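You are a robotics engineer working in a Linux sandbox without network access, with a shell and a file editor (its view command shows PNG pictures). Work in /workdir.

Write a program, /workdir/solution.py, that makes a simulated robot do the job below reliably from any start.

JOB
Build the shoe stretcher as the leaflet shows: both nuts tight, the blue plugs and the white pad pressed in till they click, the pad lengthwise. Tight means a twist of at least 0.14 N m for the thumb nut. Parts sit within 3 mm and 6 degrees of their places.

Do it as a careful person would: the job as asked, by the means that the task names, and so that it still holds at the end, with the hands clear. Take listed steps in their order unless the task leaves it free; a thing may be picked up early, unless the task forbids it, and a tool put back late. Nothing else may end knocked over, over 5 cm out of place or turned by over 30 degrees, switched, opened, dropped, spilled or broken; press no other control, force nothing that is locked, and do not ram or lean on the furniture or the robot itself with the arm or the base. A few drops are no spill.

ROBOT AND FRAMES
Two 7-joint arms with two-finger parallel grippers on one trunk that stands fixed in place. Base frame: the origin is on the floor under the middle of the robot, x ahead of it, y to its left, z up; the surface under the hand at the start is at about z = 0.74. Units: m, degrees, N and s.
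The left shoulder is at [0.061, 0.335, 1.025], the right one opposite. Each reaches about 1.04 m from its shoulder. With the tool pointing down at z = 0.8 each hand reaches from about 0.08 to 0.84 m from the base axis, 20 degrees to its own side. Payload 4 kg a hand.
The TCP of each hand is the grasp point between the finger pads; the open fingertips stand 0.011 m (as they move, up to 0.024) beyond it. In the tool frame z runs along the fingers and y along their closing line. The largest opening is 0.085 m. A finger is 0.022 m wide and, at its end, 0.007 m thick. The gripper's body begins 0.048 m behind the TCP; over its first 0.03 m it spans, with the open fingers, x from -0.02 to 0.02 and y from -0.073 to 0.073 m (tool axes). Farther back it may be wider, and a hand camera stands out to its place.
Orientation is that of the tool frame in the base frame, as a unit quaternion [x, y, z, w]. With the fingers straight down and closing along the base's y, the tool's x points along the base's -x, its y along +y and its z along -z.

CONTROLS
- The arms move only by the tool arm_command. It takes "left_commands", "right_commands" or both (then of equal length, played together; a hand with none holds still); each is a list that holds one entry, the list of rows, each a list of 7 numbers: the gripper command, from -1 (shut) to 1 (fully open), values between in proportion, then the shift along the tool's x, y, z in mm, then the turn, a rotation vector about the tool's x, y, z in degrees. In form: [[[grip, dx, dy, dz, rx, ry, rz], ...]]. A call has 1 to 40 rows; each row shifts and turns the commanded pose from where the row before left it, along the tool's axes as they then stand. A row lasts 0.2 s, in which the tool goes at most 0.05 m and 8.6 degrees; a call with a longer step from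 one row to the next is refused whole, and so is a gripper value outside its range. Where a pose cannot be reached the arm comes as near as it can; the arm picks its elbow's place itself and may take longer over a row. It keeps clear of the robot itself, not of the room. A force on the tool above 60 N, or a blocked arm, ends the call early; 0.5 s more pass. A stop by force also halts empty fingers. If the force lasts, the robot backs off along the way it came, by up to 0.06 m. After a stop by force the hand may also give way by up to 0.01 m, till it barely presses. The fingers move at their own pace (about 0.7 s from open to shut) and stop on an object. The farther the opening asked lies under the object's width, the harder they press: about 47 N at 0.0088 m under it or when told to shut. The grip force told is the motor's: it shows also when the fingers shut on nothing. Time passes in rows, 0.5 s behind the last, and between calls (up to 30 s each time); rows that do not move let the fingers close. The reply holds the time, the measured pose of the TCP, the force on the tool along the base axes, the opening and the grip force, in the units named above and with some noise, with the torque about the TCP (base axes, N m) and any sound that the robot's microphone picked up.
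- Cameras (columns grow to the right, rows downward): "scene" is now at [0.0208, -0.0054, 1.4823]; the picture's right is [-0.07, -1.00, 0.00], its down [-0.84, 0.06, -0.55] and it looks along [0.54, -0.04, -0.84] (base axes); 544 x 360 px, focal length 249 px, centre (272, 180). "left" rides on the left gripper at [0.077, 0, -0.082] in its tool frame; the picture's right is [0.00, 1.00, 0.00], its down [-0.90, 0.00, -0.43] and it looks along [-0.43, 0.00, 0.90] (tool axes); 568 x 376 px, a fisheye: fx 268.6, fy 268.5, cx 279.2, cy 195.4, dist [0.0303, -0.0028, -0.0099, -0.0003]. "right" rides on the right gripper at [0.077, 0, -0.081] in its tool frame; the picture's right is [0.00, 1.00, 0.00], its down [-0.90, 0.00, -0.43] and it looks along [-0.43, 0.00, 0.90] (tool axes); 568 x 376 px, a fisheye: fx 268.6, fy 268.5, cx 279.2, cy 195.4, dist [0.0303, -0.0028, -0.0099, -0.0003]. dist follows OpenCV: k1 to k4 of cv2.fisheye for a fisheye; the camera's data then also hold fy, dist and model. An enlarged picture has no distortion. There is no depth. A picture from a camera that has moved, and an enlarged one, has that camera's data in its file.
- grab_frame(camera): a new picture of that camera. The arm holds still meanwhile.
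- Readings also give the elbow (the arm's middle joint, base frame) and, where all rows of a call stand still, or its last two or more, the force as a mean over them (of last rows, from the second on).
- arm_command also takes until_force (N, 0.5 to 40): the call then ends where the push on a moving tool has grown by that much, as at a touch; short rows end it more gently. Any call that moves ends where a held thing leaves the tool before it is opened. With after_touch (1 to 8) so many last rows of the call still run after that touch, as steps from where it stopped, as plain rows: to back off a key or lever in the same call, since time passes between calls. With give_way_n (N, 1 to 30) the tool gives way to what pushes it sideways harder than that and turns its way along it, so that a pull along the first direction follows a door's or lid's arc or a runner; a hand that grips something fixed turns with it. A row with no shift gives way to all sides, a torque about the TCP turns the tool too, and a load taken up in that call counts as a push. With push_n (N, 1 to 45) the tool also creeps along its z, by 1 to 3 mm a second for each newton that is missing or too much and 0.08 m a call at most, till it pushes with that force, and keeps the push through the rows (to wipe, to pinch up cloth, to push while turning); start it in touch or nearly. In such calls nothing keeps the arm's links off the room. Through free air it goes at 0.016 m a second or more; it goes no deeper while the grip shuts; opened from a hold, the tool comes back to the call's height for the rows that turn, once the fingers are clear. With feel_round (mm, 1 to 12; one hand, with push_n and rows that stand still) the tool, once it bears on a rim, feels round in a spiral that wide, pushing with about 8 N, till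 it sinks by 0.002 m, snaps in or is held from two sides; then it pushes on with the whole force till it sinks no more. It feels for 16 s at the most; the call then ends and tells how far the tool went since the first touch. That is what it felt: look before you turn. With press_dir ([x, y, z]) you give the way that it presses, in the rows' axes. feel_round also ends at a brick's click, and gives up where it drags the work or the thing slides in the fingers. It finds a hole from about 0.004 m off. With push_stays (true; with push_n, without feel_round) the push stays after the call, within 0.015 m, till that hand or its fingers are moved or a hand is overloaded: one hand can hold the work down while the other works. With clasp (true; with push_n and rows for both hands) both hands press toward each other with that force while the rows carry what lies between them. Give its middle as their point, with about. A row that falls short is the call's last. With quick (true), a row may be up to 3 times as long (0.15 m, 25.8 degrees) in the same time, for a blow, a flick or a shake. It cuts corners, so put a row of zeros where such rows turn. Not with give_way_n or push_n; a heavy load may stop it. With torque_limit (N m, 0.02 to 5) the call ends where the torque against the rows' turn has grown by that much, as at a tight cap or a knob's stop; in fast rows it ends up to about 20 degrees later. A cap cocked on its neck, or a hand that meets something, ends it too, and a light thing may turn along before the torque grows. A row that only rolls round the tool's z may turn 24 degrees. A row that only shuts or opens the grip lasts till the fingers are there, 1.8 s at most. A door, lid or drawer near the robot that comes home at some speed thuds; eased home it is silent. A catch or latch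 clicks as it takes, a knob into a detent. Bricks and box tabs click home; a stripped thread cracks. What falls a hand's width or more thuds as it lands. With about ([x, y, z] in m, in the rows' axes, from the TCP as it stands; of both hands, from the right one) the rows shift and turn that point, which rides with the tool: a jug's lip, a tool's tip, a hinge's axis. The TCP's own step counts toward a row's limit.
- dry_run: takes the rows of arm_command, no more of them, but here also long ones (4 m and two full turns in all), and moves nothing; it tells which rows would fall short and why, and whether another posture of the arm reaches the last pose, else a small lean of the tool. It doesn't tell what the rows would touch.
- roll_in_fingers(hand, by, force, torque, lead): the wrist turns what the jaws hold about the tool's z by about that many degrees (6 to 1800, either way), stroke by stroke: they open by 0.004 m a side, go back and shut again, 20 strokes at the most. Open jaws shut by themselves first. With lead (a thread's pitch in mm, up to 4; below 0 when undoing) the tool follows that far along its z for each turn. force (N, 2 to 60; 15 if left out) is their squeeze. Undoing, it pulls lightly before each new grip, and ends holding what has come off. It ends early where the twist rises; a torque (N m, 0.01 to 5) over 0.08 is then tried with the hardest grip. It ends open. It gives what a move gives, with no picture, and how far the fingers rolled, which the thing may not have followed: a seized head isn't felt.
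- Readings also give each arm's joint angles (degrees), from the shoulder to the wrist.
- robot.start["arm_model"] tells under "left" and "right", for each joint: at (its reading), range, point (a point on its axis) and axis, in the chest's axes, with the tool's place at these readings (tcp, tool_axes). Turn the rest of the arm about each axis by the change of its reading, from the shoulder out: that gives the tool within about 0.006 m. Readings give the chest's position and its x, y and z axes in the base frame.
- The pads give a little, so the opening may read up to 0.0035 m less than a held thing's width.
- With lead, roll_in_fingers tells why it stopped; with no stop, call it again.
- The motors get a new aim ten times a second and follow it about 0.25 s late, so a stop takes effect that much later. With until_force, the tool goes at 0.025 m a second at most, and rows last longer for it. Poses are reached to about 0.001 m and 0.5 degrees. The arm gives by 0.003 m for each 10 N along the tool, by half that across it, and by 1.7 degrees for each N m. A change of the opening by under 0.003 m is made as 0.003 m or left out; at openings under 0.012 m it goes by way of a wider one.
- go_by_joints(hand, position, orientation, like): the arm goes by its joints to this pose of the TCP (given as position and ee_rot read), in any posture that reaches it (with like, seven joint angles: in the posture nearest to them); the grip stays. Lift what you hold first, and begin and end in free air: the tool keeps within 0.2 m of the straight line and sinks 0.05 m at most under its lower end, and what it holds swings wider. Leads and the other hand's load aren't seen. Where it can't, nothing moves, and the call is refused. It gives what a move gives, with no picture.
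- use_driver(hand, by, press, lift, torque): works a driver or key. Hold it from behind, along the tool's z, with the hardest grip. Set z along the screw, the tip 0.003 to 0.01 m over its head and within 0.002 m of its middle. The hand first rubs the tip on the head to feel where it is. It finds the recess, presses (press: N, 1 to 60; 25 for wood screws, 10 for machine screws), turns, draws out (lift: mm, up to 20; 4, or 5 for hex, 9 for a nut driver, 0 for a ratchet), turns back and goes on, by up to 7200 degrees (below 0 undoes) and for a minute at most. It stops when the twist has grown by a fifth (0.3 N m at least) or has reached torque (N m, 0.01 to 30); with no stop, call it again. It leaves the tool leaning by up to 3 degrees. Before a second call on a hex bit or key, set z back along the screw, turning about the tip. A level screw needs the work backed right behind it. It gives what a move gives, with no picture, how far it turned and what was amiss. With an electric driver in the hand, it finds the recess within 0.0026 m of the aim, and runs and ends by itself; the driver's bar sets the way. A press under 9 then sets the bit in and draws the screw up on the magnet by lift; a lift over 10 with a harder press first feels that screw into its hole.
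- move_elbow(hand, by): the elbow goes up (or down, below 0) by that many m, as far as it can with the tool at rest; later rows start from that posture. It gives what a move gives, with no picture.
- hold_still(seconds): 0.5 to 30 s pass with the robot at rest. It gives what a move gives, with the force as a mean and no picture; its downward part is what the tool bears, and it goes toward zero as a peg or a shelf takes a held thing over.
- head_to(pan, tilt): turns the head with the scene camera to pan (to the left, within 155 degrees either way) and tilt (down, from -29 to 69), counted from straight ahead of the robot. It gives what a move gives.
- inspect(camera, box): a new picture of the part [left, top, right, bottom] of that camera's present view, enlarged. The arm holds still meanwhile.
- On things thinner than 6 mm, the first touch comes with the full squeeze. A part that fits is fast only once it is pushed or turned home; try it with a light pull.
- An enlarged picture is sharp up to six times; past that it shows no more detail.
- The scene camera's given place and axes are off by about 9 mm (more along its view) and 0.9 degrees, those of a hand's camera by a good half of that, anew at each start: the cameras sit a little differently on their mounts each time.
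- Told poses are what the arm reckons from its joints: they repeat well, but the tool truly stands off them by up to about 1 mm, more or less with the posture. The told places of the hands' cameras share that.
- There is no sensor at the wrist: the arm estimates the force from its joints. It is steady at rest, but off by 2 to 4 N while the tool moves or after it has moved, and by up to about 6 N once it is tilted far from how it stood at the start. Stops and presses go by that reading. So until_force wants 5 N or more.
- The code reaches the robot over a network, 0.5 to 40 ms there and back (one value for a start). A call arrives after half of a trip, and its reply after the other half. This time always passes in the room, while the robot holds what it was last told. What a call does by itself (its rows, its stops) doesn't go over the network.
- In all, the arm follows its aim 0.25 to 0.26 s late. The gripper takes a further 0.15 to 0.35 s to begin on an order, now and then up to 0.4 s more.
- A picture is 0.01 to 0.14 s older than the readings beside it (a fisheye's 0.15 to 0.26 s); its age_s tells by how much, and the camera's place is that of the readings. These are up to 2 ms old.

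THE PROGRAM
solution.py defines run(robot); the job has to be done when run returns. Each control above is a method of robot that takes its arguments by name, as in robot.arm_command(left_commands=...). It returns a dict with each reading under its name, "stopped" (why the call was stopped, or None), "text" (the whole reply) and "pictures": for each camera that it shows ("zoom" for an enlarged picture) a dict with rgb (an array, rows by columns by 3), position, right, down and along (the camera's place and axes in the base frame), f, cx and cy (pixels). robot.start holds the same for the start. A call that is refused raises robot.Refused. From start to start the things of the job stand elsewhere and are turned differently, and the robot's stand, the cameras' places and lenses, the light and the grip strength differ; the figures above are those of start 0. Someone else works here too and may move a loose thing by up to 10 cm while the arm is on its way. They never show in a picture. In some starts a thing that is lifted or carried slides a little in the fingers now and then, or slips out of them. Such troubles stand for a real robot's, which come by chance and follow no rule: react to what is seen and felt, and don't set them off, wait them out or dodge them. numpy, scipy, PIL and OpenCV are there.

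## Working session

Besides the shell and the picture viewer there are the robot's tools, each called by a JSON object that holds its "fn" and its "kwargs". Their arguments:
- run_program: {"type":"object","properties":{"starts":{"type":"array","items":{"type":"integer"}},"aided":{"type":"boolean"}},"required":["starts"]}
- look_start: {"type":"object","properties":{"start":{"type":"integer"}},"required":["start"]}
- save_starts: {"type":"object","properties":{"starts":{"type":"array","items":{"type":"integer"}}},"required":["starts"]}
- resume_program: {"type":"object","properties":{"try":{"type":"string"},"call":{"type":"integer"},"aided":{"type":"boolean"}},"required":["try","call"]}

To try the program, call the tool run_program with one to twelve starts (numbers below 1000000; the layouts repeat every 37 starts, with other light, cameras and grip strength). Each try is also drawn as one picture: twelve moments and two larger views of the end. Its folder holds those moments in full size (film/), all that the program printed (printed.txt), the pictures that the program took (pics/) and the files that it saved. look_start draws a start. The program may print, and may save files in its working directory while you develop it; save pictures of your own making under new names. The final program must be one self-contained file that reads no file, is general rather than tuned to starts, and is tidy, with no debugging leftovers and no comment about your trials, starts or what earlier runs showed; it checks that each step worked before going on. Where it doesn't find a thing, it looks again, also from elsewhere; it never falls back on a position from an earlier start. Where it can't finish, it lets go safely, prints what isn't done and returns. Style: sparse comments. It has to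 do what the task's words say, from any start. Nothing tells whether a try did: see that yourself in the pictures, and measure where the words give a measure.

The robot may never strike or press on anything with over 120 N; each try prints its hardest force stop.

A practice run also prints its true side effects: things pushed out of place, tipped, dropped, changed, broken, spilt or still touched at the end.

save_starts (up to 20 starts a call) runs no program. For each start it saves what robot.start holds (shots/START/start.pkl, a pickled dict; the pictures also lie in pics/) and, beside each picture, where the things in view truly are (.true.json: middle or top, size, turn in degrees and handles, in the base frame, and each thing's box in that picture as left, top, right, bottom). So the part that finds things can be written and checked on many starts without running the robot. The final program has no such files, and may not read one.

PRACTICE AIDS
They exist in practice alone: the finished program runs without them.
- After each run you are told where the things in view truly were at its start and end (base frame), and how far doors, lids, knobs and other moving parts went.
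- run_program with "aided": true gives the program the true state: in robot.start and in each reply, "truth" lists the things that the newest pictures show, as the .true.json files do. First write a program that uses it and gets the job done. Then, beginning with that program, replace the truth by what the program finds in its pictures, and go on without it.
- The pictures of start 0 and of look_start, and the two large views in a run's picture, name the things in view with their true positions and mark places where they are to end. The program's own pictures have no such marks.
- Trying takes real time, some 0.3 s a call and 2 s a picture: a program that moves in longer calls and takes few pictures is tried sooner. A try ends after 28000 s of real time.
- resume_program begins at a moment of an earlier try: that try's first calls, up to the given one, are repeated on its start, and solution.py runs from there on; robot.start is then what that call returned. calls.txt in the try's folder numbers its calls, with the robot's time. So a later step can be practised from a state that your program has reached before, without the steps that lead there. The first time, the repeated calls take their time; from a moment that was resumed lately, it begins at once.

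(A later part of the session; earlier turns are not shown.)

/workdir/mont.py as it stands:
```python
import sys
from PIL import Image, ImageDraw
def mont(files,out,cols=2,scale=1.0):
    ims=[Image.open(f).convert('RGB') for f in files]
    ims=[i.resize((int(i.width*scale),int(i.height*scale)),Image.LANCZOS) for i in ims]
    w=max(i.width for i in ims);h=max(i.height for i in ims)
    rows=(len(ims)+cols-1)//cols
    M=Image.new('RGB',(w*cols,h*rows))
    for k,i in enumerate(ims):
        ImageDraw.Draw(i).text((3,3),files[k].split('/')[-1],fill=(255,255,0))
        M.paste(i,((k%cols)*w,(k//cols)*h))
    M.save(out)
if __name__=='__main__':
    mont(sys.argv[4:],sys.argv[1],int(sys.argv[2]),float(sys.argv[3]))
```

View /workdir/v/a.png

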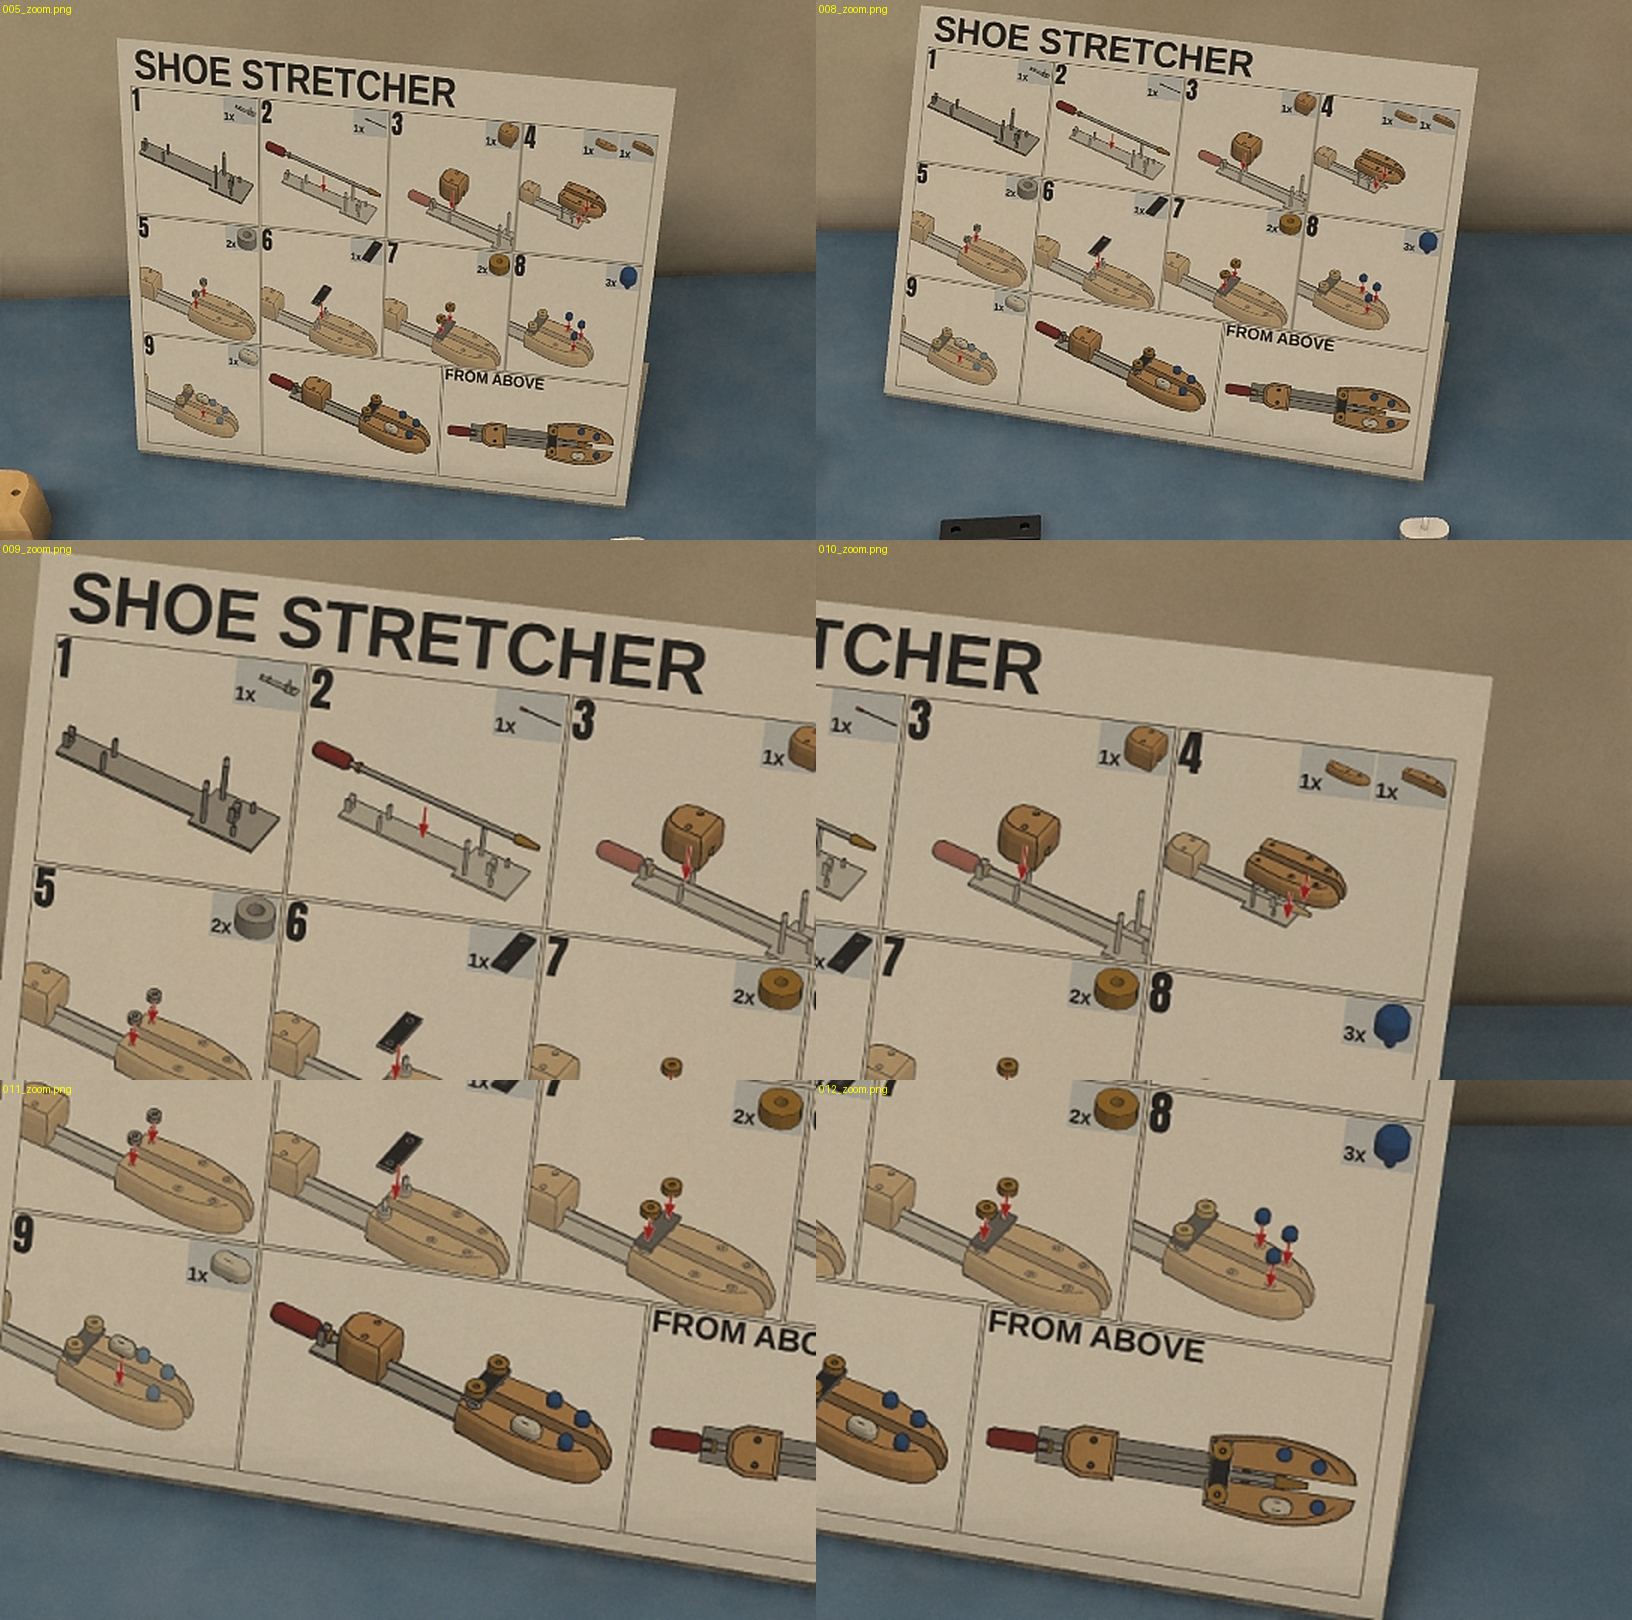

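```bash
cd /workdir; cat > tr.py <<'EOF'
import json
def things(s):
    out=[]
    for c in ('scene','right','left'):
        for t in json.load(open(f'shots/{s}/pics/000_{c}.true.json'))['things']:
            if not any(o['name']==t['name'] and o['centre']==t['centre'] for o in out): out.append(t)
    return out
EOF
python3 -c "
from tr import *
import collections
D=collections.defaultdict(list)
for s in range(20):
    for t in things(s): D[t['name']].append((s,t))
for n,l in D.items():
    print(n,len(l),set(tuple(t['size']) for s,t in l), set((t['tilt'],t['centre'][2],tuple(t['foot_top_z'])) for s,t in l), set(k for s,t in l for k in t))
    print('   ',' '.join(f\"{s}:({t['centre'][0]:.2f},{t['centre'][1]:.2f},{t['yaw']:.0f})\" for s,t in l))
"
python3 mont.py v/a.png 4 0.9 shots/{0,1,2,3,4,5,6,7,8,9,10,11,12,13,14,15,16,17,18,19}/pics/000_scene.png
```

```text
stretcher bar 20 {(0.27, 0.068, 0.062)} {(0, 0.771, (0.74, 0.802))} {'size', 'name', 'foot_top_z', 'yaw', 'tilt', 'centre', 'box'}
    0:(0.43,0.01,-33) 1:(0.46,-0.16,78) 2:(0.46,0.12,-39) 3:(0.40,-0.03,-66) 4:(0.41,0.01,-170) 5:(0.45,-0.03,-125) 6:(0.50,-0.04,-131) 7:(0.45,0.02,124) 8:(0.39,-0.01,119) 9:(0.48,-0.13,110) 10:(0.61,0.12,-90) 11:(0.34,-0.10,85) 12:(0.53,-0.02,-93) 13:(0.52,0.04,88) 14:(0.79,-0.00,-99) 15:(0.47,-0.14,130) 16:(0.58,0.02,-120) 17:(0.38,0.07,-59) 18:(0.43,0.03,66) 19:(0.43,-0.01,-114)
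stretcher spindle 20 {(0.351, 0.022, 0.022)} {(11, 0.76, (0.747, 0.773))} {'size', 'name', 'foot_top_z', 'yaw', 'tilt', 'centre', 'box'}
    0:(0.62,0.00,-90) 1:(0.67,0.15,-90) 2:(0.67,0.05,-90) 3:(0.62,0.05,-90) 4:(0.62,0.05,-90) 5:(0.67,0.00,-90) 6:(0.67,0.05,-90) 7:(0.62,0.00,-90) 8:(0.62,0.00,-90) 9:(0.62,-0.05,-90) 10:(0.72,0.05,-90) 11:(0.62,0.10,-90) 12:(0.62,0.00,-90) 13:(0.62,0.15,-90) 14:(0.62,-0.05,-90) 15:(0.72,0.00,-90) 16:(0.72,0.05,-90) 17:(0.62,0.10,-90) 18:(0.62,0.05,-90) 19:(0.62,0.05,-90)
left toe half 20 {(0.16, 0.039, 0.034)} {(0, 0.757, (0.74, 0.774))} {'size', 'name', 'foot_top_z', 'yaw', 'tilt', 'centre', 'box'}
    0:(0.66,-0.28,-86) 1:(0.70,-0.17,-83) 2:(0.80,-0.20,-94) 3:(0.61,-0.24,-77) 4:(0.68,-0.28,-90) 5:(0.73,-0.33,-90) 6:(0.77,-0.23,-55) 7:(0.73,-0.33,-72) 8:(0.78,-0.29,-92) 9:(0.72,-0.26,-93) 10:(0.69,-0.30,-110) 11:(0.71,-0.18,-75) 12:(0.63,-0.36,-86) 13:(0.66,-0.18,-102) 14:(0.74,-0.29,-71) 15:(0.79,-0.36,-87) 16:(0.78,-0.28,-90) 17:(0.70,-0.23,-93) 18:(0.69,-0.23,-95) 19:(0.77,-0.20,-118)
right toe half 20 {(0.16, 0.039, 0.034)} {(0, 0.757, (0.74, 0.774))} {'size', 'name', 'foot_top_z', 'yaw', 'tilt', 'centre', 'box'}
    0:(0.50,-0.35,-93) 1:(0.60,-0.19,-95) 2:(0.65,-0.27,-90) 3:(0.53,-0.23,-92) 4:(0.61,-0.23,-77) 5:(0.63,-0.29,-60) 6:(0.66,-0.29,-83) 7:(0.61,-0.30,-98) 8:(0.53,-0.20,-97) 9:(0.60,-0.39,-92) 10:(0.59,-0.27,-93) 11:(0.52,-0.13,-70) 12:(0.53,-0.28,-66) 13:(0.53,-0.21,-126) 14:(0.59,-0.36,-79) 15:(0.71,-0.32,-98) 16:(0.70,-0.24,-90) 17:(0.62,-0.26,-85) 18:(0.62,-0.26,-85) 19:(0.56,-0.17,-91)
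heel block 20 {(0.058, 0.056, 0.046)} {(0, 0.763, (0.74, 0.786))} {'size', 'name', 'foot_top_z', 'yaw', 'tilt', 'centre', 'box'}
    0:(0.82,0.35,174) 1:(0.76,0.14,-1) 2:(0.83,0.31,-41) 3:(0.54,0.40,25) 4:(0.71,0.07,-2) 5:(0.52,0.39,120) 6:(0.74,0.11,145) 7:(0.52,0.28,-11) 8:(0.71,0.44,-164) 9:(0.62,0.18,-178) 10:(0.88,0.28,-114) 11:(0.58,0.39,176) 12:(0.71,-0.14,77) 13:(0.81,0.32,-65) 14:(0.45,0.30,149) 15:(0.63,0.15,16) 16:(0.63,0.42,124) 17:(0.69,0.55,132) 18:(0.48,0.26,-24) 19:(0.78,0.06,-20)
link plate 20 {(0.022, 0.07, 0.005)} {(0, 0.742, (0.74, 0.745)), (0, 0.752, (0.75, 0.755))} {'size', 'name', 'foot_top_z', 'yaw', 'tilt', 'centre', 'box'}
    0:(0.77,0.16,4) 1:(0.79,0.33,4) 2:(0.65,0.29,-25) 3:(0.63,0.33,-1) 4:(0.81,0.20,22) 5:(0.72,0.25,-31) 6:(0.63,0.30,-13) 7:(0.77,0.24,-21) 8:(0.56,0.23,13) 9:(0.73,0.13,-31) 10:(0.67,0.16,1) 11:(0.76,0.34,-32) 12:(0.76,0.16,3) 13:(0.63,0.44,28) 14:(0.58,0.18,-14) 15:(0.68,0.31,-24) 16:(0.85,0.26,-29) 17:(0.77,0.34,-24) 18:(0.74,0.30,29) 19:(0.58,0.30,-12)
spacer ring 40 {(0.016, 0.016, 0.008)} {(0, 0.744, (0.74, 0.748))} {'size', 'name', 'foot_top_z', 'yaw', 'tilt', 'centre'}
    0:(0.72,0.29,-63) 0:(0.41,0.33,-111) 1:(0.50,0.27,-92) 1:(0.64,0.59,27) 2:(0.72,0.12,170) 2:(0.52,0.37,177) 3:(0.54,0.16,122) 3:(0.55,0.26,33) 4:(0.69,0.15,145) 4:(0.74,0.18,-15) 5:(0.78,0.19,-25) 5:(0.60,0.46,131) 6:(0.55,0.17,117) 6:(0.59,0.40,97) 7:(0.85,0.26,57) 7:(0.77,0.34,102) 8:(0.54,0.32,-93) 8:(0.66,0.15,-94) 9:(0.49,0.09,-157) 9:(0.68,0.09,-50) 10:(0.71,0.38,8) 10:(0.54,0.41,169) 11:(0.76,0.27,178) 11:(0.53,0.08,-1) 12:(0.45,0.16,89) 12:(0.36,0.01,41) 13:(0.75,0.33,-150) 13:(0.66,0.65,169) 14:(0.55,-0.05,116) 14:(0.52,0.29,80) 15:(0.46,0.30,-74) 15:(0.64,-0.06,-138) 16:(0.74,0.42,162) 16:(0.83,0.15,-126) 17:(0.35,0.44,-75) 17:(0.70,0.46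,-37) 18:(0.42,0.19,118) 18:(0.64,0.42,-117) 19:(0.57,0.52,-35) 19:(0.75,0.31,40)
thumb nut 40 {(0.022, 0.022, 0.012)} {(0, 0.746, (0.74, 0.752))} {'size', 'name', 'foot_top_z', 'yaw', 'tilt', 'centre', 'box'}
    0:(0.40,0.41,115) 0:(0.56,0.14,176) 1:(0.46,0.45,155) 1:(0.71,0.25,-159) 2:(0.72,0.07,-50) 2:(0.82,0.21,-39) 3:(0.76,0.39,-64) 3:(0.72,0.11,28) 4:(0.44,0.32,-68) 4:(0.59,0.33,100) 5:(0.74,0.36,80) 5:(0.91,0.20,180) 6:(0.61,0.16,2) 6:(0.73,0.23,66) 7:(0.65,0.44,-31) 7:(0.69,0.01,33) 8:(0.53,0.08,18) 8:(0.54,0.12,-16) 9:(0.53,0.15,148) 9:(0.77,0.27,113) 10:(0.61,0.33,125) 10:(0.68,0.47,-99) 11:(0.67,0.42,-169) 11:(0.38,0.26,-61) 12:(0.71,0.14,-137) 12:(0.65,0.44,65) 13:(0.71,0.17,-104) 13:(0.35,0.22,43) 14:(0.70,0.13,77) 14:(0.68,0.32,170) 15:(0.81,0.14,150) 15:(0.75,0.30,-160) 16:(0.77,0.47,-85) 16:(0.63,0.31,-42) 17:(0.46,0.28,31) 17:(0.57,0.35,-58) 18:(0.75,0.15,7) 18:(0.47,0.40,-155) 19:(0.70,0.10,-43) 19:(0.70,0.20,-169)
pressure plug 59 {(0.016, 0.016, 0.022)} {(90, 0.748, (0.737, 0.759)), (90, 0.748, (0.738, 0.757)), (90, 0.748, (0.74, 0.756))} {'size', 'name', 'foot_top_z', 'yaw', 'tilt', 'centre', 'box'}
    0:(0.78,-0.45,-48) 0:(0.57,-0.22,-42) 0:(0.56,-0.36,-120) 1:(0.57,-0.02,-135) 1:(0.89,-0.31,-43) 1:(0.82,-0.31,57) 2:(0.59,-0.52,123) 2:(0.38,-0.19,102) 2:(0.42,-0.33,86) 3:(0.47,-0.23,97) 3:(0.78,-0.23,-120) 4:(0.83,-0.43,-37) 4:(0.42,-0.17,-119) 4:(0.77,-0.33,-72) 5:(0.53,-0.47,-98) 5:(0.34,-0.32,119) 5:(0.62,-0.04,63) 6:(0.70,-0.50,-119) 6:(0.46,-0.20,-50) 6:(0.57,-0.27,-179) 7:(0.46,-0.33,-166) 7:(0.40,-0.28,-59) 7:(0.43,-0.50,-111) 8:(0.46,-0.30,-152) 8:(0.71,-0.37,166) 8:(0.48,-0.56,166) 9:(0.52,-0.31,-140) 9:(0.68,-0.60,-179) 9:(0.51,-0.41,-117) 10:(0.66,-0.46,-9) 10:(0.86,-0.24,167) 10:(0.81,-0.24,18) 11:(0.61,-0.21,-111) 11:(0.56,-0.43,-111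) 11:(0.49,-0.29,147) 12:(0.44,-0.44,-152) 12:(0.73,-0.33,-83) 12:(0.69,-0.22,2) 13:(0.73,-0.28,28) 13:(0.31,-0.05,-100) 13:(0.53,-0.38,-167) 14:(0.44,-0.40,174) 14:(0.70,-0.60,14) 14:(0.56,-0.21,178) 15:(0.54,-0.47,159) 15:(0.84,-0.49,-154) 15:(0.60,-0.33,-123) 16:(0.55,-0.27,90) 16:(0.85,-0.38,-73) 16:(0.55,-0.23,87) 17:(0.58,-0.43,-141) 17:(0.36,-0.13,144) 17:(0.70,-0.04,-162) 18:(0.49,-0.15,-96) 18:(0.65,-0.52,140) 18:(0.47,-0.42,-105) 19:(0.43,-0.35,-169) 19:(0.52,-0.46,124) 19:(0.52,-0.29,156)
instep pad 20 {(0.034, 0.019, 0.024)} {(180, 0.752, (0.74, 0.763))} {'size', 'name', 'foot_top_z', 'yaw', 'tilt', 'centre', 'box'}
    0:(0.76,-0.14,-87) 1:(0.77,-0.17,-53) 2:(0.57,-0.29,-140) 3:(0.62,-0.54,105) 4:(0.70,-0.12,-75) 5:(0.83,-0.43,-85) 6:(0.58,-0.24,12) 7:(0.72,-0.11,-166) 8:(0.90,-0.33,107) 9:(0.42,-0.36,-105) 10:(0.62,-0.04,-162) 11:(0.70,-0.43,-12) 12:(0.40,-0.37,-29) 13:(0.79,-0.24,-145) 14:(0.76,-0.62,-60) 15:(0.90,-0.21,96) 16:(0.60,-0.50,173) 17:(0.49,-0.24,81) 18:(0.75,-0.27,5) 19:(0.62,-0.30,-62)
leaflet 2 {(0.42, 0.193, 0.265)} {(0, 0.873, (0.74, 1.005))} {'size', 'name', 'foot_top_z', 'yaw', 'tilt', 'centre', 'box'}
    8:(0.90,0.06,-108) 13:(0.88,0.02,-100)
```

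View /workdir/v/a.png

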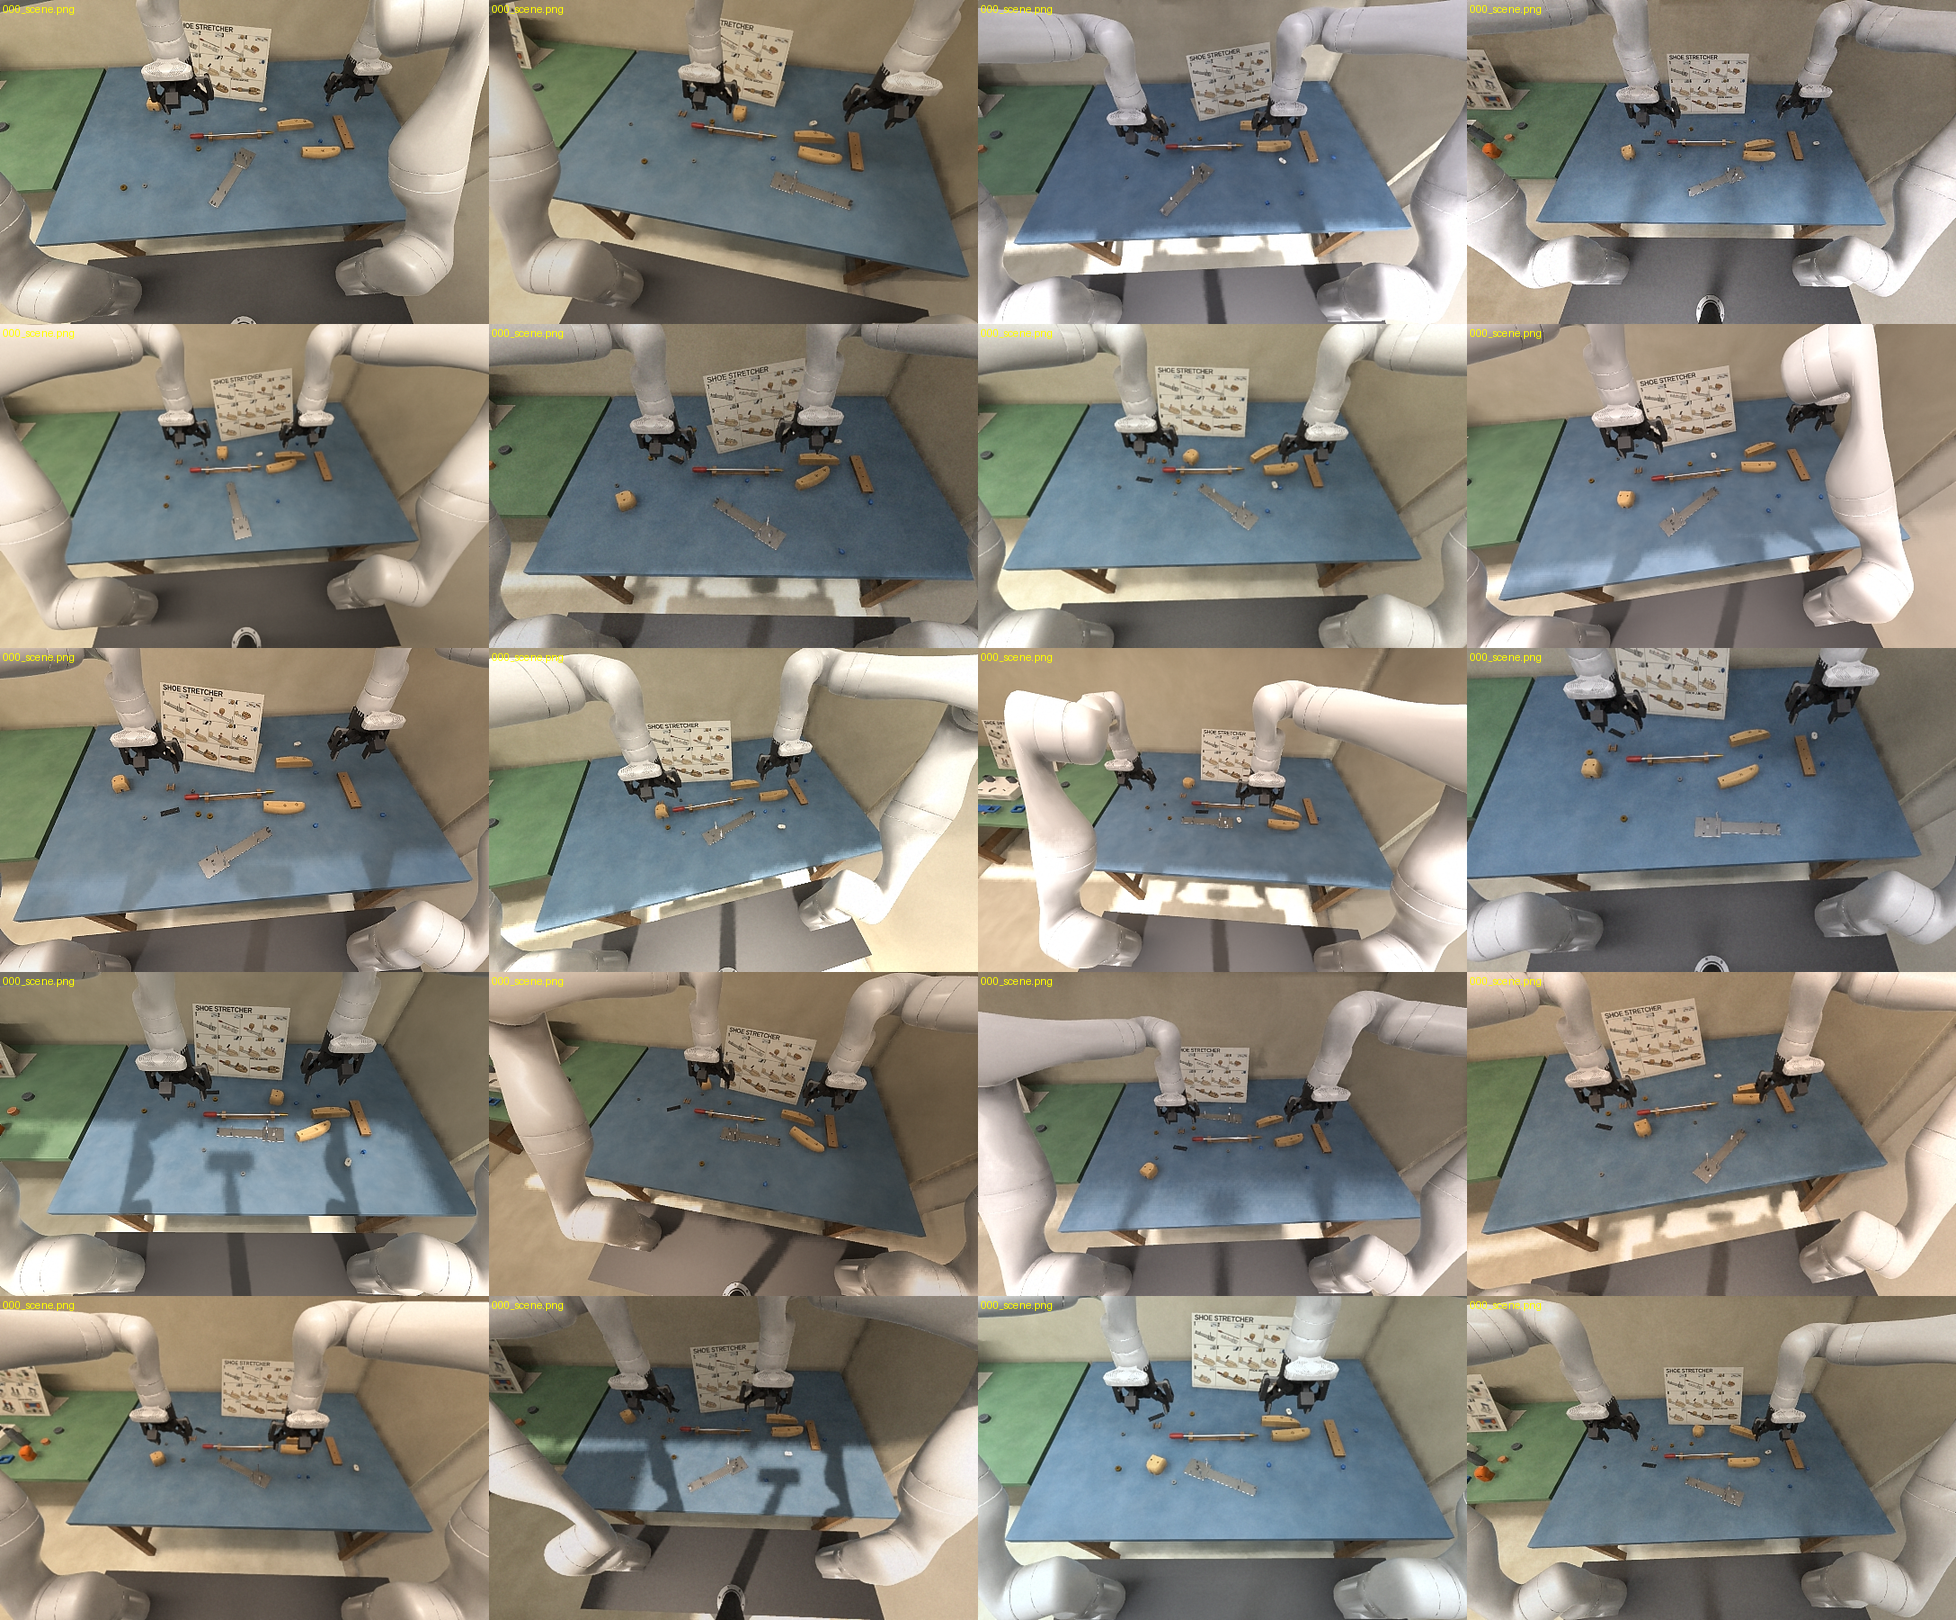

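```bash
cd /workdir; cat > dev0.py <<'EOF'
import numpy as np, pickle, time
from PIL import Image
from scipy.spatial.transform import Rotation as Rot
D = np.diag([-1.,1,-1])
def Rz(a): return Rot.from_euler('z',a,degrees=True).as_matrix()
def Ry(a): return Rot.from_euler('y',a,degrees=True).as_matrix()
def Rx(a): return Rot.from_euler('x',a,degrees=True).as_matrix()
class B:
    def __init__(s, robot):
        s.robot=robot; s.r=robot.start; s.g={'left':1.0,'right':1.0}
    def pose(s,h):
        return np.array(s.r[h+'_position']), Rot.from_quat(s.r[h+'_ee_rot']).as_matrix()
    def rows(s,h,p,R,n=None):
        p0,R0=s.pose(h); p=np.array(p,float)
        rv = Rot.from_matrix(R0.T @ R).as_rotvec()
        n = n or int(max(np.linalg.norm(p-p0)/0.045, np.degrees(np.linalg.norm(rv))/8, 0))+1
        out = []
        for i in range(n):
            Ri = R0 @ Rot.from_rotvec(rv*i/n).as_matrix()
            out.append([s.g[h]]+list(Ri.T@(p-p0)/n*1000)+list(np.degrees(rv)/n))
        return out
    def move(s,h,p,R,n=None,**kw):
        s.r=s.robot.arm_command(**{h+'_commands':[s.rows(h,p,R,n)+([] if kw else [[s.g[h]]+[0]*6]*2)]},**kw)
        q,Q=s.pose(h)
        print(h,'err',np.round((q-p)*1000,1),round(np.degrees(Rot.from_matrix(Q.T@R).magnitude()),2),s.r[h+'_joint angles'],s.r['stopped'],s.r[h+'_force'])
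        return s.r
    def grip(s,h,g,n=1):
        s.g[h]=g
        s.r=s.robot.arm_command(**{h+'_commands':[[[g]+[0]*6]*n]})
        print('grip',g,s.r[h+'_width'],s.r[h+'_grip_force'])
    def look(s,h,tgt,R,dist,half=None):
        cam=np.array(tgt)-R@np.array([-0.43,0,0.9028])*dist
        s.move(h,cam-R@np.array([0.077,0,-0.082]),R)
        if half:
            w=268.6*half/dist
            r=s.robot.inspect(camera=h,box=[int(284-w),int(190-w*376/568),int(284+w),int(190+w*376/568)])
            print(r['text'],{k:(v if k!='rgb' else v.shape) for k,v in r['pictures']['zoom'].items()})
        else: s.robot.grab_frame(camera=h)
EOF
cat dev0.py > solution.py; cat >> solution.py <<'EOF'
def run(robot):
    b=B(robot)
    b.move('right',[0.45,-0.45,1.0],D)
    bar=np.array([0.427,0.01,0.75]); ax=Rz(-33)[:,0]
    b.look('left',bar+ax*0.09,D,0.22,0.07)
    b.look('left',bar-ax*0.09,D,0.2,0.06)
    b.look('left',bar+ax*0.09,Rz(-90)@D@Ry(-25),0.22,0.07)
    b.look('left',bar-ax*0.09,Rz(-90)@D@Ry(-25),0.22,0.06)
    b.look('left',[0.616,0.11,0.76],D,0.2,0.08)
    b.look('left',[0.616,-0.11,0.76],D,0.2,0.08)
    b.look('left',[0.56,0.142,0.746],D,0.16,0.028)
    b.move('left',[0.56,0.2,0.9],D)
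    b.look('left',[0.72,0.26,0.746],D,0.18,0.05)
    b.look('left',[0.769,0.158,0.746],D,0.18,0.05)
    b.look('left',[0.822,0.349,0.76],D,0.2,0.06)
    b.look('left',[0.822,0.349,0.76],D@Ry(-30),0.22,0.06)
    b.move('left',[0.45,0.45,1.0],D)
    b.look('right',[0.661,-0.275,0.76],D,0.22,0.095)
    b.look('right',[0.499,-0.352,0.76],D,0.22,0.095)
    b.look('right',[0.572,-0.223,0.748],D,0.18,0.03)
    b.look('right',[0.565,-0.364,0.748],D,0.18,0.03)
    b.look('right',[0.761,-0.145,0.752],D,0.18,0.03)
    b.look('right',[0.761,-0.145,0.752],D@Ry(-35),0.22,0.035)
    b.look('right',[0.777,-0.454,0.748],Rz(-20)@D@Ry(-35),0.22,0.035)
    b.look('right',[0.62,-0.48,0.748],D,0.25,0.12)
    robot.grab_frame(camera='right')
    b.grip('right',-1)
    robot.grab_frame(camera='right')
EOF
```

```text
(no output)
```

{"fn": "run_program", "kwargs": {"starts": [0]}}

```text
start 0: the program ran to its end; ended at 51 s after 44 calls; force stops 0; side effects: none; picture: runs/004_start0/film.png
truly, at the start (base frame, m): stretcher bar middle [0.427, 0.01, 0.771], turned -33.0 degrees; stretcher spindle middle [0.616, 0.0, 0.76], turned -90.0 degrees; left toe half middle [0.661, -0.275, 0.757], turned -86.0 degrees; right toe half middle [0.499, -0.352, 0.757], turned -93.0 degrees; heel block middle [0.822, 0.349, 0.763], turned 174.0 degrees; link plate middle [0.769, 0.158, 0.742], turned 4.0 degrees; spacer ring middle [0.72, 0.289, 0.744], turned -63.0 degrees; spacer ring middle [0.406, 0.332, 0.744], turned -111.0 degrees; thumb nut middle [0.402, 0.406, 0.746], turned 115.0 degrees; thumb nut middle [0.56, 0.142, 0.746], turned 176.0 degrees; pressure plug middle [0.777, -0.454, 0.748], turned -48.0 degrees; pressure plug middle [0.572, -0.223, 0.748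], turned -42.0 degrees; pressure plug middle [0.565, -0.364, 0.748], turned -120.0 degrees; instep pad middle [0.761, -0.145, 0.752], turned -87.0 degrees
truly, at the end (base frame, m): stretcher bar middle [0.427, 0.01, 0.771], turned -33.0 degrees; stretcher spindle middle [0.616, 0.0, 0.76], turned -90.0 degrees; left toe half middle [0.661, -0.275, 0.757], turned -86.0 degrees; right toe half middle [0.499, -0.352, 0.757], turned -93.0 degrees; heel block middle [0.822, 0.349, 0.763], turned 174.0 degrees; link plate middle [0.769, 0.158, 0.742], turned 4.0 degrees; spacer ring middle [0.72, 0.289, 0.744], turned -63.0 degrees; spacer ring middle [0.406, 0.332, 0.744], turned -111.0 degrees; thumb nut middle [0.402, 0.406, 0.746], turned 115.0 degrees; thumb nut middle [0.56, 0.142, 0.746], turned 176.0 degrees; pressure plug middle [0.777, -0.454, 0.748], turned -48.0 degrees; pressure plug middle [0.572, -0.223, 0.748], turned -42.0 degrees; pressure plug middle [0.565, -0.364, 0.748], turned -120.0 degrees; instep pad middle [0.761, -0.145, 0.752], turned -87.0 degrees
 (568, 568, 3)}
right err [0.2 0.  0.8] 0.0 [37.1, 47.9, 44.8, 88.9, -37.5, 59.1, -162.0] None [0.5, -0.8, 0.2]
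6.30 times; it has an f, cx and cy of its own {'position': array([ 0.4948, -0.2227,  0.9108]), 'right': array([5.e-04, 1.e+00, 5.e-04]), 'down': array([ 9.028e-01, -8.000e-04,  4.299e-01]), 'along': array([ 4.299e-01,  3.000e-04, -9.029e-01]), 'f': 1690.9, 'cx': 255.7, 'cy': 321.5, 'age_s': 0.211, 'rgb': (568, 568, 3)}
right err [-0.1  0.3 -0.3] 0.0 [22.1, 46.0, 44.2, 92.8, -36.9, 56.7, -145.7] None [0.3, -0.2, 0.7]
6.30 times; it has an f, cx and cy of its own {'position': array([ 0.4876, -0.3636,  0.9098]), 'right': array([9.e-04, 1.e+00, 9.e-04]), 'down': array([ 0.9028, -0.0012,  0.43  ]), 'along': array([ 4.300e-01,  5.000e-04, -9.028e-01]), 'f': 1690.9, 'cx': 255.7, 'cy': 321.5, 'age_s': 0.193, 'rgb': (568, 568, 3)}
right err [-19.4 -22.8  -0.5] 0.28 [28.1, 79.7, 92.4, 31.9, -86.6, 100.1, -175.8] None [-0.4, 0.3, 0.7]
6.30 times; it has an f, cx and cy of its own {'position': array([ 0.6643, -0.1671,  0.9138]), 'right': array([0.0033, 1.    , 0.0014]), 'down': array([ 0.9038, -0.0035,  0.4279]), 'along': array([ 4.279e-01, -1.000e-04, -9.038e-01]), 'f': 1690.9, 'cx': 255.7, 'cy': 321.5, 'age_s': 0.185, 'rgb': (568, 568, 3)}
right err [-0.1 -0.4  0.2] 0.44 [64.5, 85.1, 98.8, 101.2, -105.6, 69.9, -139.6] None [1.1, -0.3, 1.2]
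6.59 times; it has an f, cx and cy of its own {'position': array([ 0.5697, -0.1453,  0.8597]), 'right': array([-6.7e-03,  1.0e+00, -3.0e-04]), 'down': array([0.4891, 0.0034, 0.8722]), 'along': array([ 0.8722,  0.0056, -0.4891]), 'f': 1771.0, 'cx': 254.4, 'cy': 323.7, 'age_s': 0.21, 'rgb': (568, 568, 3)}
right err [-0.5  0.6 -0.5] 0.16 [37.9, 84.6, 97.6, 101.8, -108.2, 71.6, -132.8] None [1.5, 0.3, 0.4]
6.59 times; it has an f, cx and cy of its own {'position': array([ 0.5972, -0.3873,  0.8555]), 'right': array([0.3456, 0.9384, 0.0016]), 'down': array([ 0.4629, -0.172 ,  0.8695]), 'along': array([ 0.8162, -0.2998, -0.4939]), 'f': 1771.0, 'cx': 254.4, 'cy': 323.7, 'age_s': 0.191, 'rgb': (568, 568, 3)}
right err [ 0.1 -0.6  0.2] 0.36 [19.8, 71.8, 97.6, 79.1, -73.2, 100.3, -117.9] None [0.5, -1.1, 0.3]
1.97 times; it has an f, cx and cy of its own {'position': array([ 0.5126, -0.48  ,  0.9736]), 'right': array([ 0.0011,  1.    , -0.0045]), 'down': array([9.027e-01, 9.000e-04, 4.302e-01]), 'along': array([ 0.4302, -0.0045, -0.9027]), 'f': 529.7, 'cx': 272.8, 'cy': 297.8, 'age_s': 0.206, 'rgb': (568, 568, 3)}
grip -1 0.0 37.8
```

```bash
cd /workdir; grep err runs/004_start0/printed.txt; ls runs/004_start0/pics/*.png | tr '\n' ' '; f=(runs/004_start0/pics/*zoom.png); python3 mont.py v/a.png 3 1 ${f[@]:0:9}; python3 mont.py v/b.png 3 1 ${f[@]:9:10} runs/004_start0/pics/04*_right.png
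```

```text
right err [-0.1  0.2  0.1] 0.0 [23.4, 21.8, 56.6, 97.6, -19.1, 71.0, -142.3] None [-0.1, -0.7, 0.7]
left err [-0.3  0.1  0.2] 0.0 [30.1, 45.3, -20.3, 75.5, 16.2, 62.0, 127.6] None [0.7, 0.9, 1.0]
left err [0.4 0.3 0. ] 0.0 [28.1, 28.9, -21.3, 112.8, 15.5, 41.0, 121.3] None [0.3, 0.3, 1.8]
left err [-13.9   3.1  -1. ] 7.8 [-13.8, 91.8, -110.1, 100.4, 88.0, 86.9, 175.6] None [0.1, -0.2, 1.8]
left err [-0.4 -0.7 -0.3] 0.27 [-27.1, 92.8, -115.4, 130.1, 81.8, 87.1, 165.9] None [1.8, -1.4, 1.2]
left err [0.  0.8 0.3] 0.34 [-6.0, 79.8, -97.2, 68.2, 83.3, 100.4, 116.5] None [0.6, -0.6, 1.6]
left err [ 0.3 -0.2  1.1] 0.49 [29.2, 79.7, -92.3, 23.8, 87.4, 100.4, 126.6] None [0.6, -0.3, 1.4]
left err [-0.2  0.2 -0. ] 0.38 [-13.0, 84.0, -96.0, 83.1, 85.0, 96.6, 109.2] None [0.2, 0.1, 1.5]
left err [ 1.2 -0.1  0.2] 0.26 [-20.2, 73.1, -97.4, 82.5, 73.8, 99.4, 115.3] None [0.6, 0.0, 1.0]
left err [-0.9 -0.1 -0.3] 0.2 [-13.1, 81.3, -90.5, 46.8, 83.8, 96.4, 146.0] None [1.1, -0.7, 1.5]
left err [-0.6  0.1  0.3] 0.49 [12.7, 82.1, -84.7, 4.1, 84.2, 97.0, 163.2] None [0.1, 0.2, 1.2]
left err [ -37.  -152.8  -25.4] 0.47 [11.0, 81.8, -91.3, 1.1, 91.1, 97.7, 167.8] None [0.5, -1.5, 0.5]
left err [0.4 0.  0.1] 0.12 [-36.1, 82.1, -93.8, 84.4, 105.5, 75.0, 129.0] None [1.4, 0.5, 2.8]
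left err [-0.6  0.4 -0.5] 0.26 [-61.4, 59.8, -106.2, 94.8, 58.0, 101.6, 139.0] None [0.6, 0.3, 1.5]
right err [0.3 0.  0.1] 0.0 [26.8, 51.2, 45.5, 70.4, -35.7, 72.3, -161.9] None [-0.4, -0.3, 0.6]
right err [-0.3  0.4 -0.3] 0.0 [30.3, 33.4, 49.4, 107.1, -31.2, 54.0, -146.5] None [0.4, -0.7, -0.6]
right err [0.2 0.  0.8] 0.0 [37.1, 47.9, 44.8, 88.9, -37.5, 59.1, -162.0] None [0.5, -0.8, 0.2]
right err [-0.1  0.3 -0.3] 0.0 [22.1, 46.0, 44.2, 92.8, -36.9, 56.7, -145.7] None [0.3, -0.2, 0.7]
right err [-19.4 -22.8  -0.5] 0.28 [28.1, 79.7, 92.4, 31.9, -86.6, 100.1, -175.8] None [-0.4, 0.3, 0.7]
right err [-0.1 -0.4  0.2] 0.44 [64.5, 85.1, 98.8, 101.2, -105.6, 69.9, -139.6] None [1.1, -0.3, 1.2]
right err [-0.5  0.6 -0.5] 0.16 [37.9, 84.6, 97.6, 101.8, -108.2, 71.6, -132.8] None [1.5, 0.3, 0.4]
right err [ 0.1 -0.6  0.2] 0.36 [19.8, 71.8, 97.6, 79.1, -73.2, 100.3, -117.9] None [0.5, -1.1, 0.3]
runs/004_start0/pics/000_left.png runs/004_start0/pics/000_right.png runs/004_start0/pics/000_scene.png runs/004_start0/pics/003_zoom.png runs/004_start0/pics/006_zoom.png runs/004_start0/pics/008_zoom.png runs/004_start0/pics/011_zoom.png runs/004_start0/pics/013_zoom.png runs/004_start0/pics/016_zoom.png runs/004_start0/pics/018_zoom.png runs/004_start0/pics/022_zoom.png runs/004_start0/pics/024_zoom.png runs/004_start0/pics/026_zoom.png runs/004_start0/pics/029_zoom.png runs/004_start0/pics/032_zoom.png runs/004_start0/pics/035_zoom.png runs/004_start0/pics/037_zoom.png runs/004_start0/pics/039_zoom.png runs/004_start0/pics/042_zoom.png runs/004_start0/pics/044_zoom.png runs/004_start0/pics/046_zoom.png runs/004_start0/pics/049_zoom.png runs/004_start0/pics/050_right.png runs/004_start0/pics/052_right.png Traceback (most recent call last):
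  File "/workdir/mont.py", line 14, in <module>
    mont(sys.argv[4:],sys.argv[1],int(sys.argv[2]),float(sys.argv[3]))
    ~~~~^^^^^^^^^^^^^^^^^^^^^^^^^^^^^^^^^^^^^^^^^^^^^^^^^^^^^^^^^^^^^^
  File "/workdir/mont.py", line 4, in mont
    ims=[Image.open(f).convert('RGB') for f in files]
         ~~~~~~~~~~^^^
    fp = builtins.open(filename, "rb")
FileNotFoundError: [Errno 2] No such file or directory: 'runs/004_start0/pics/04*_right.png'
```

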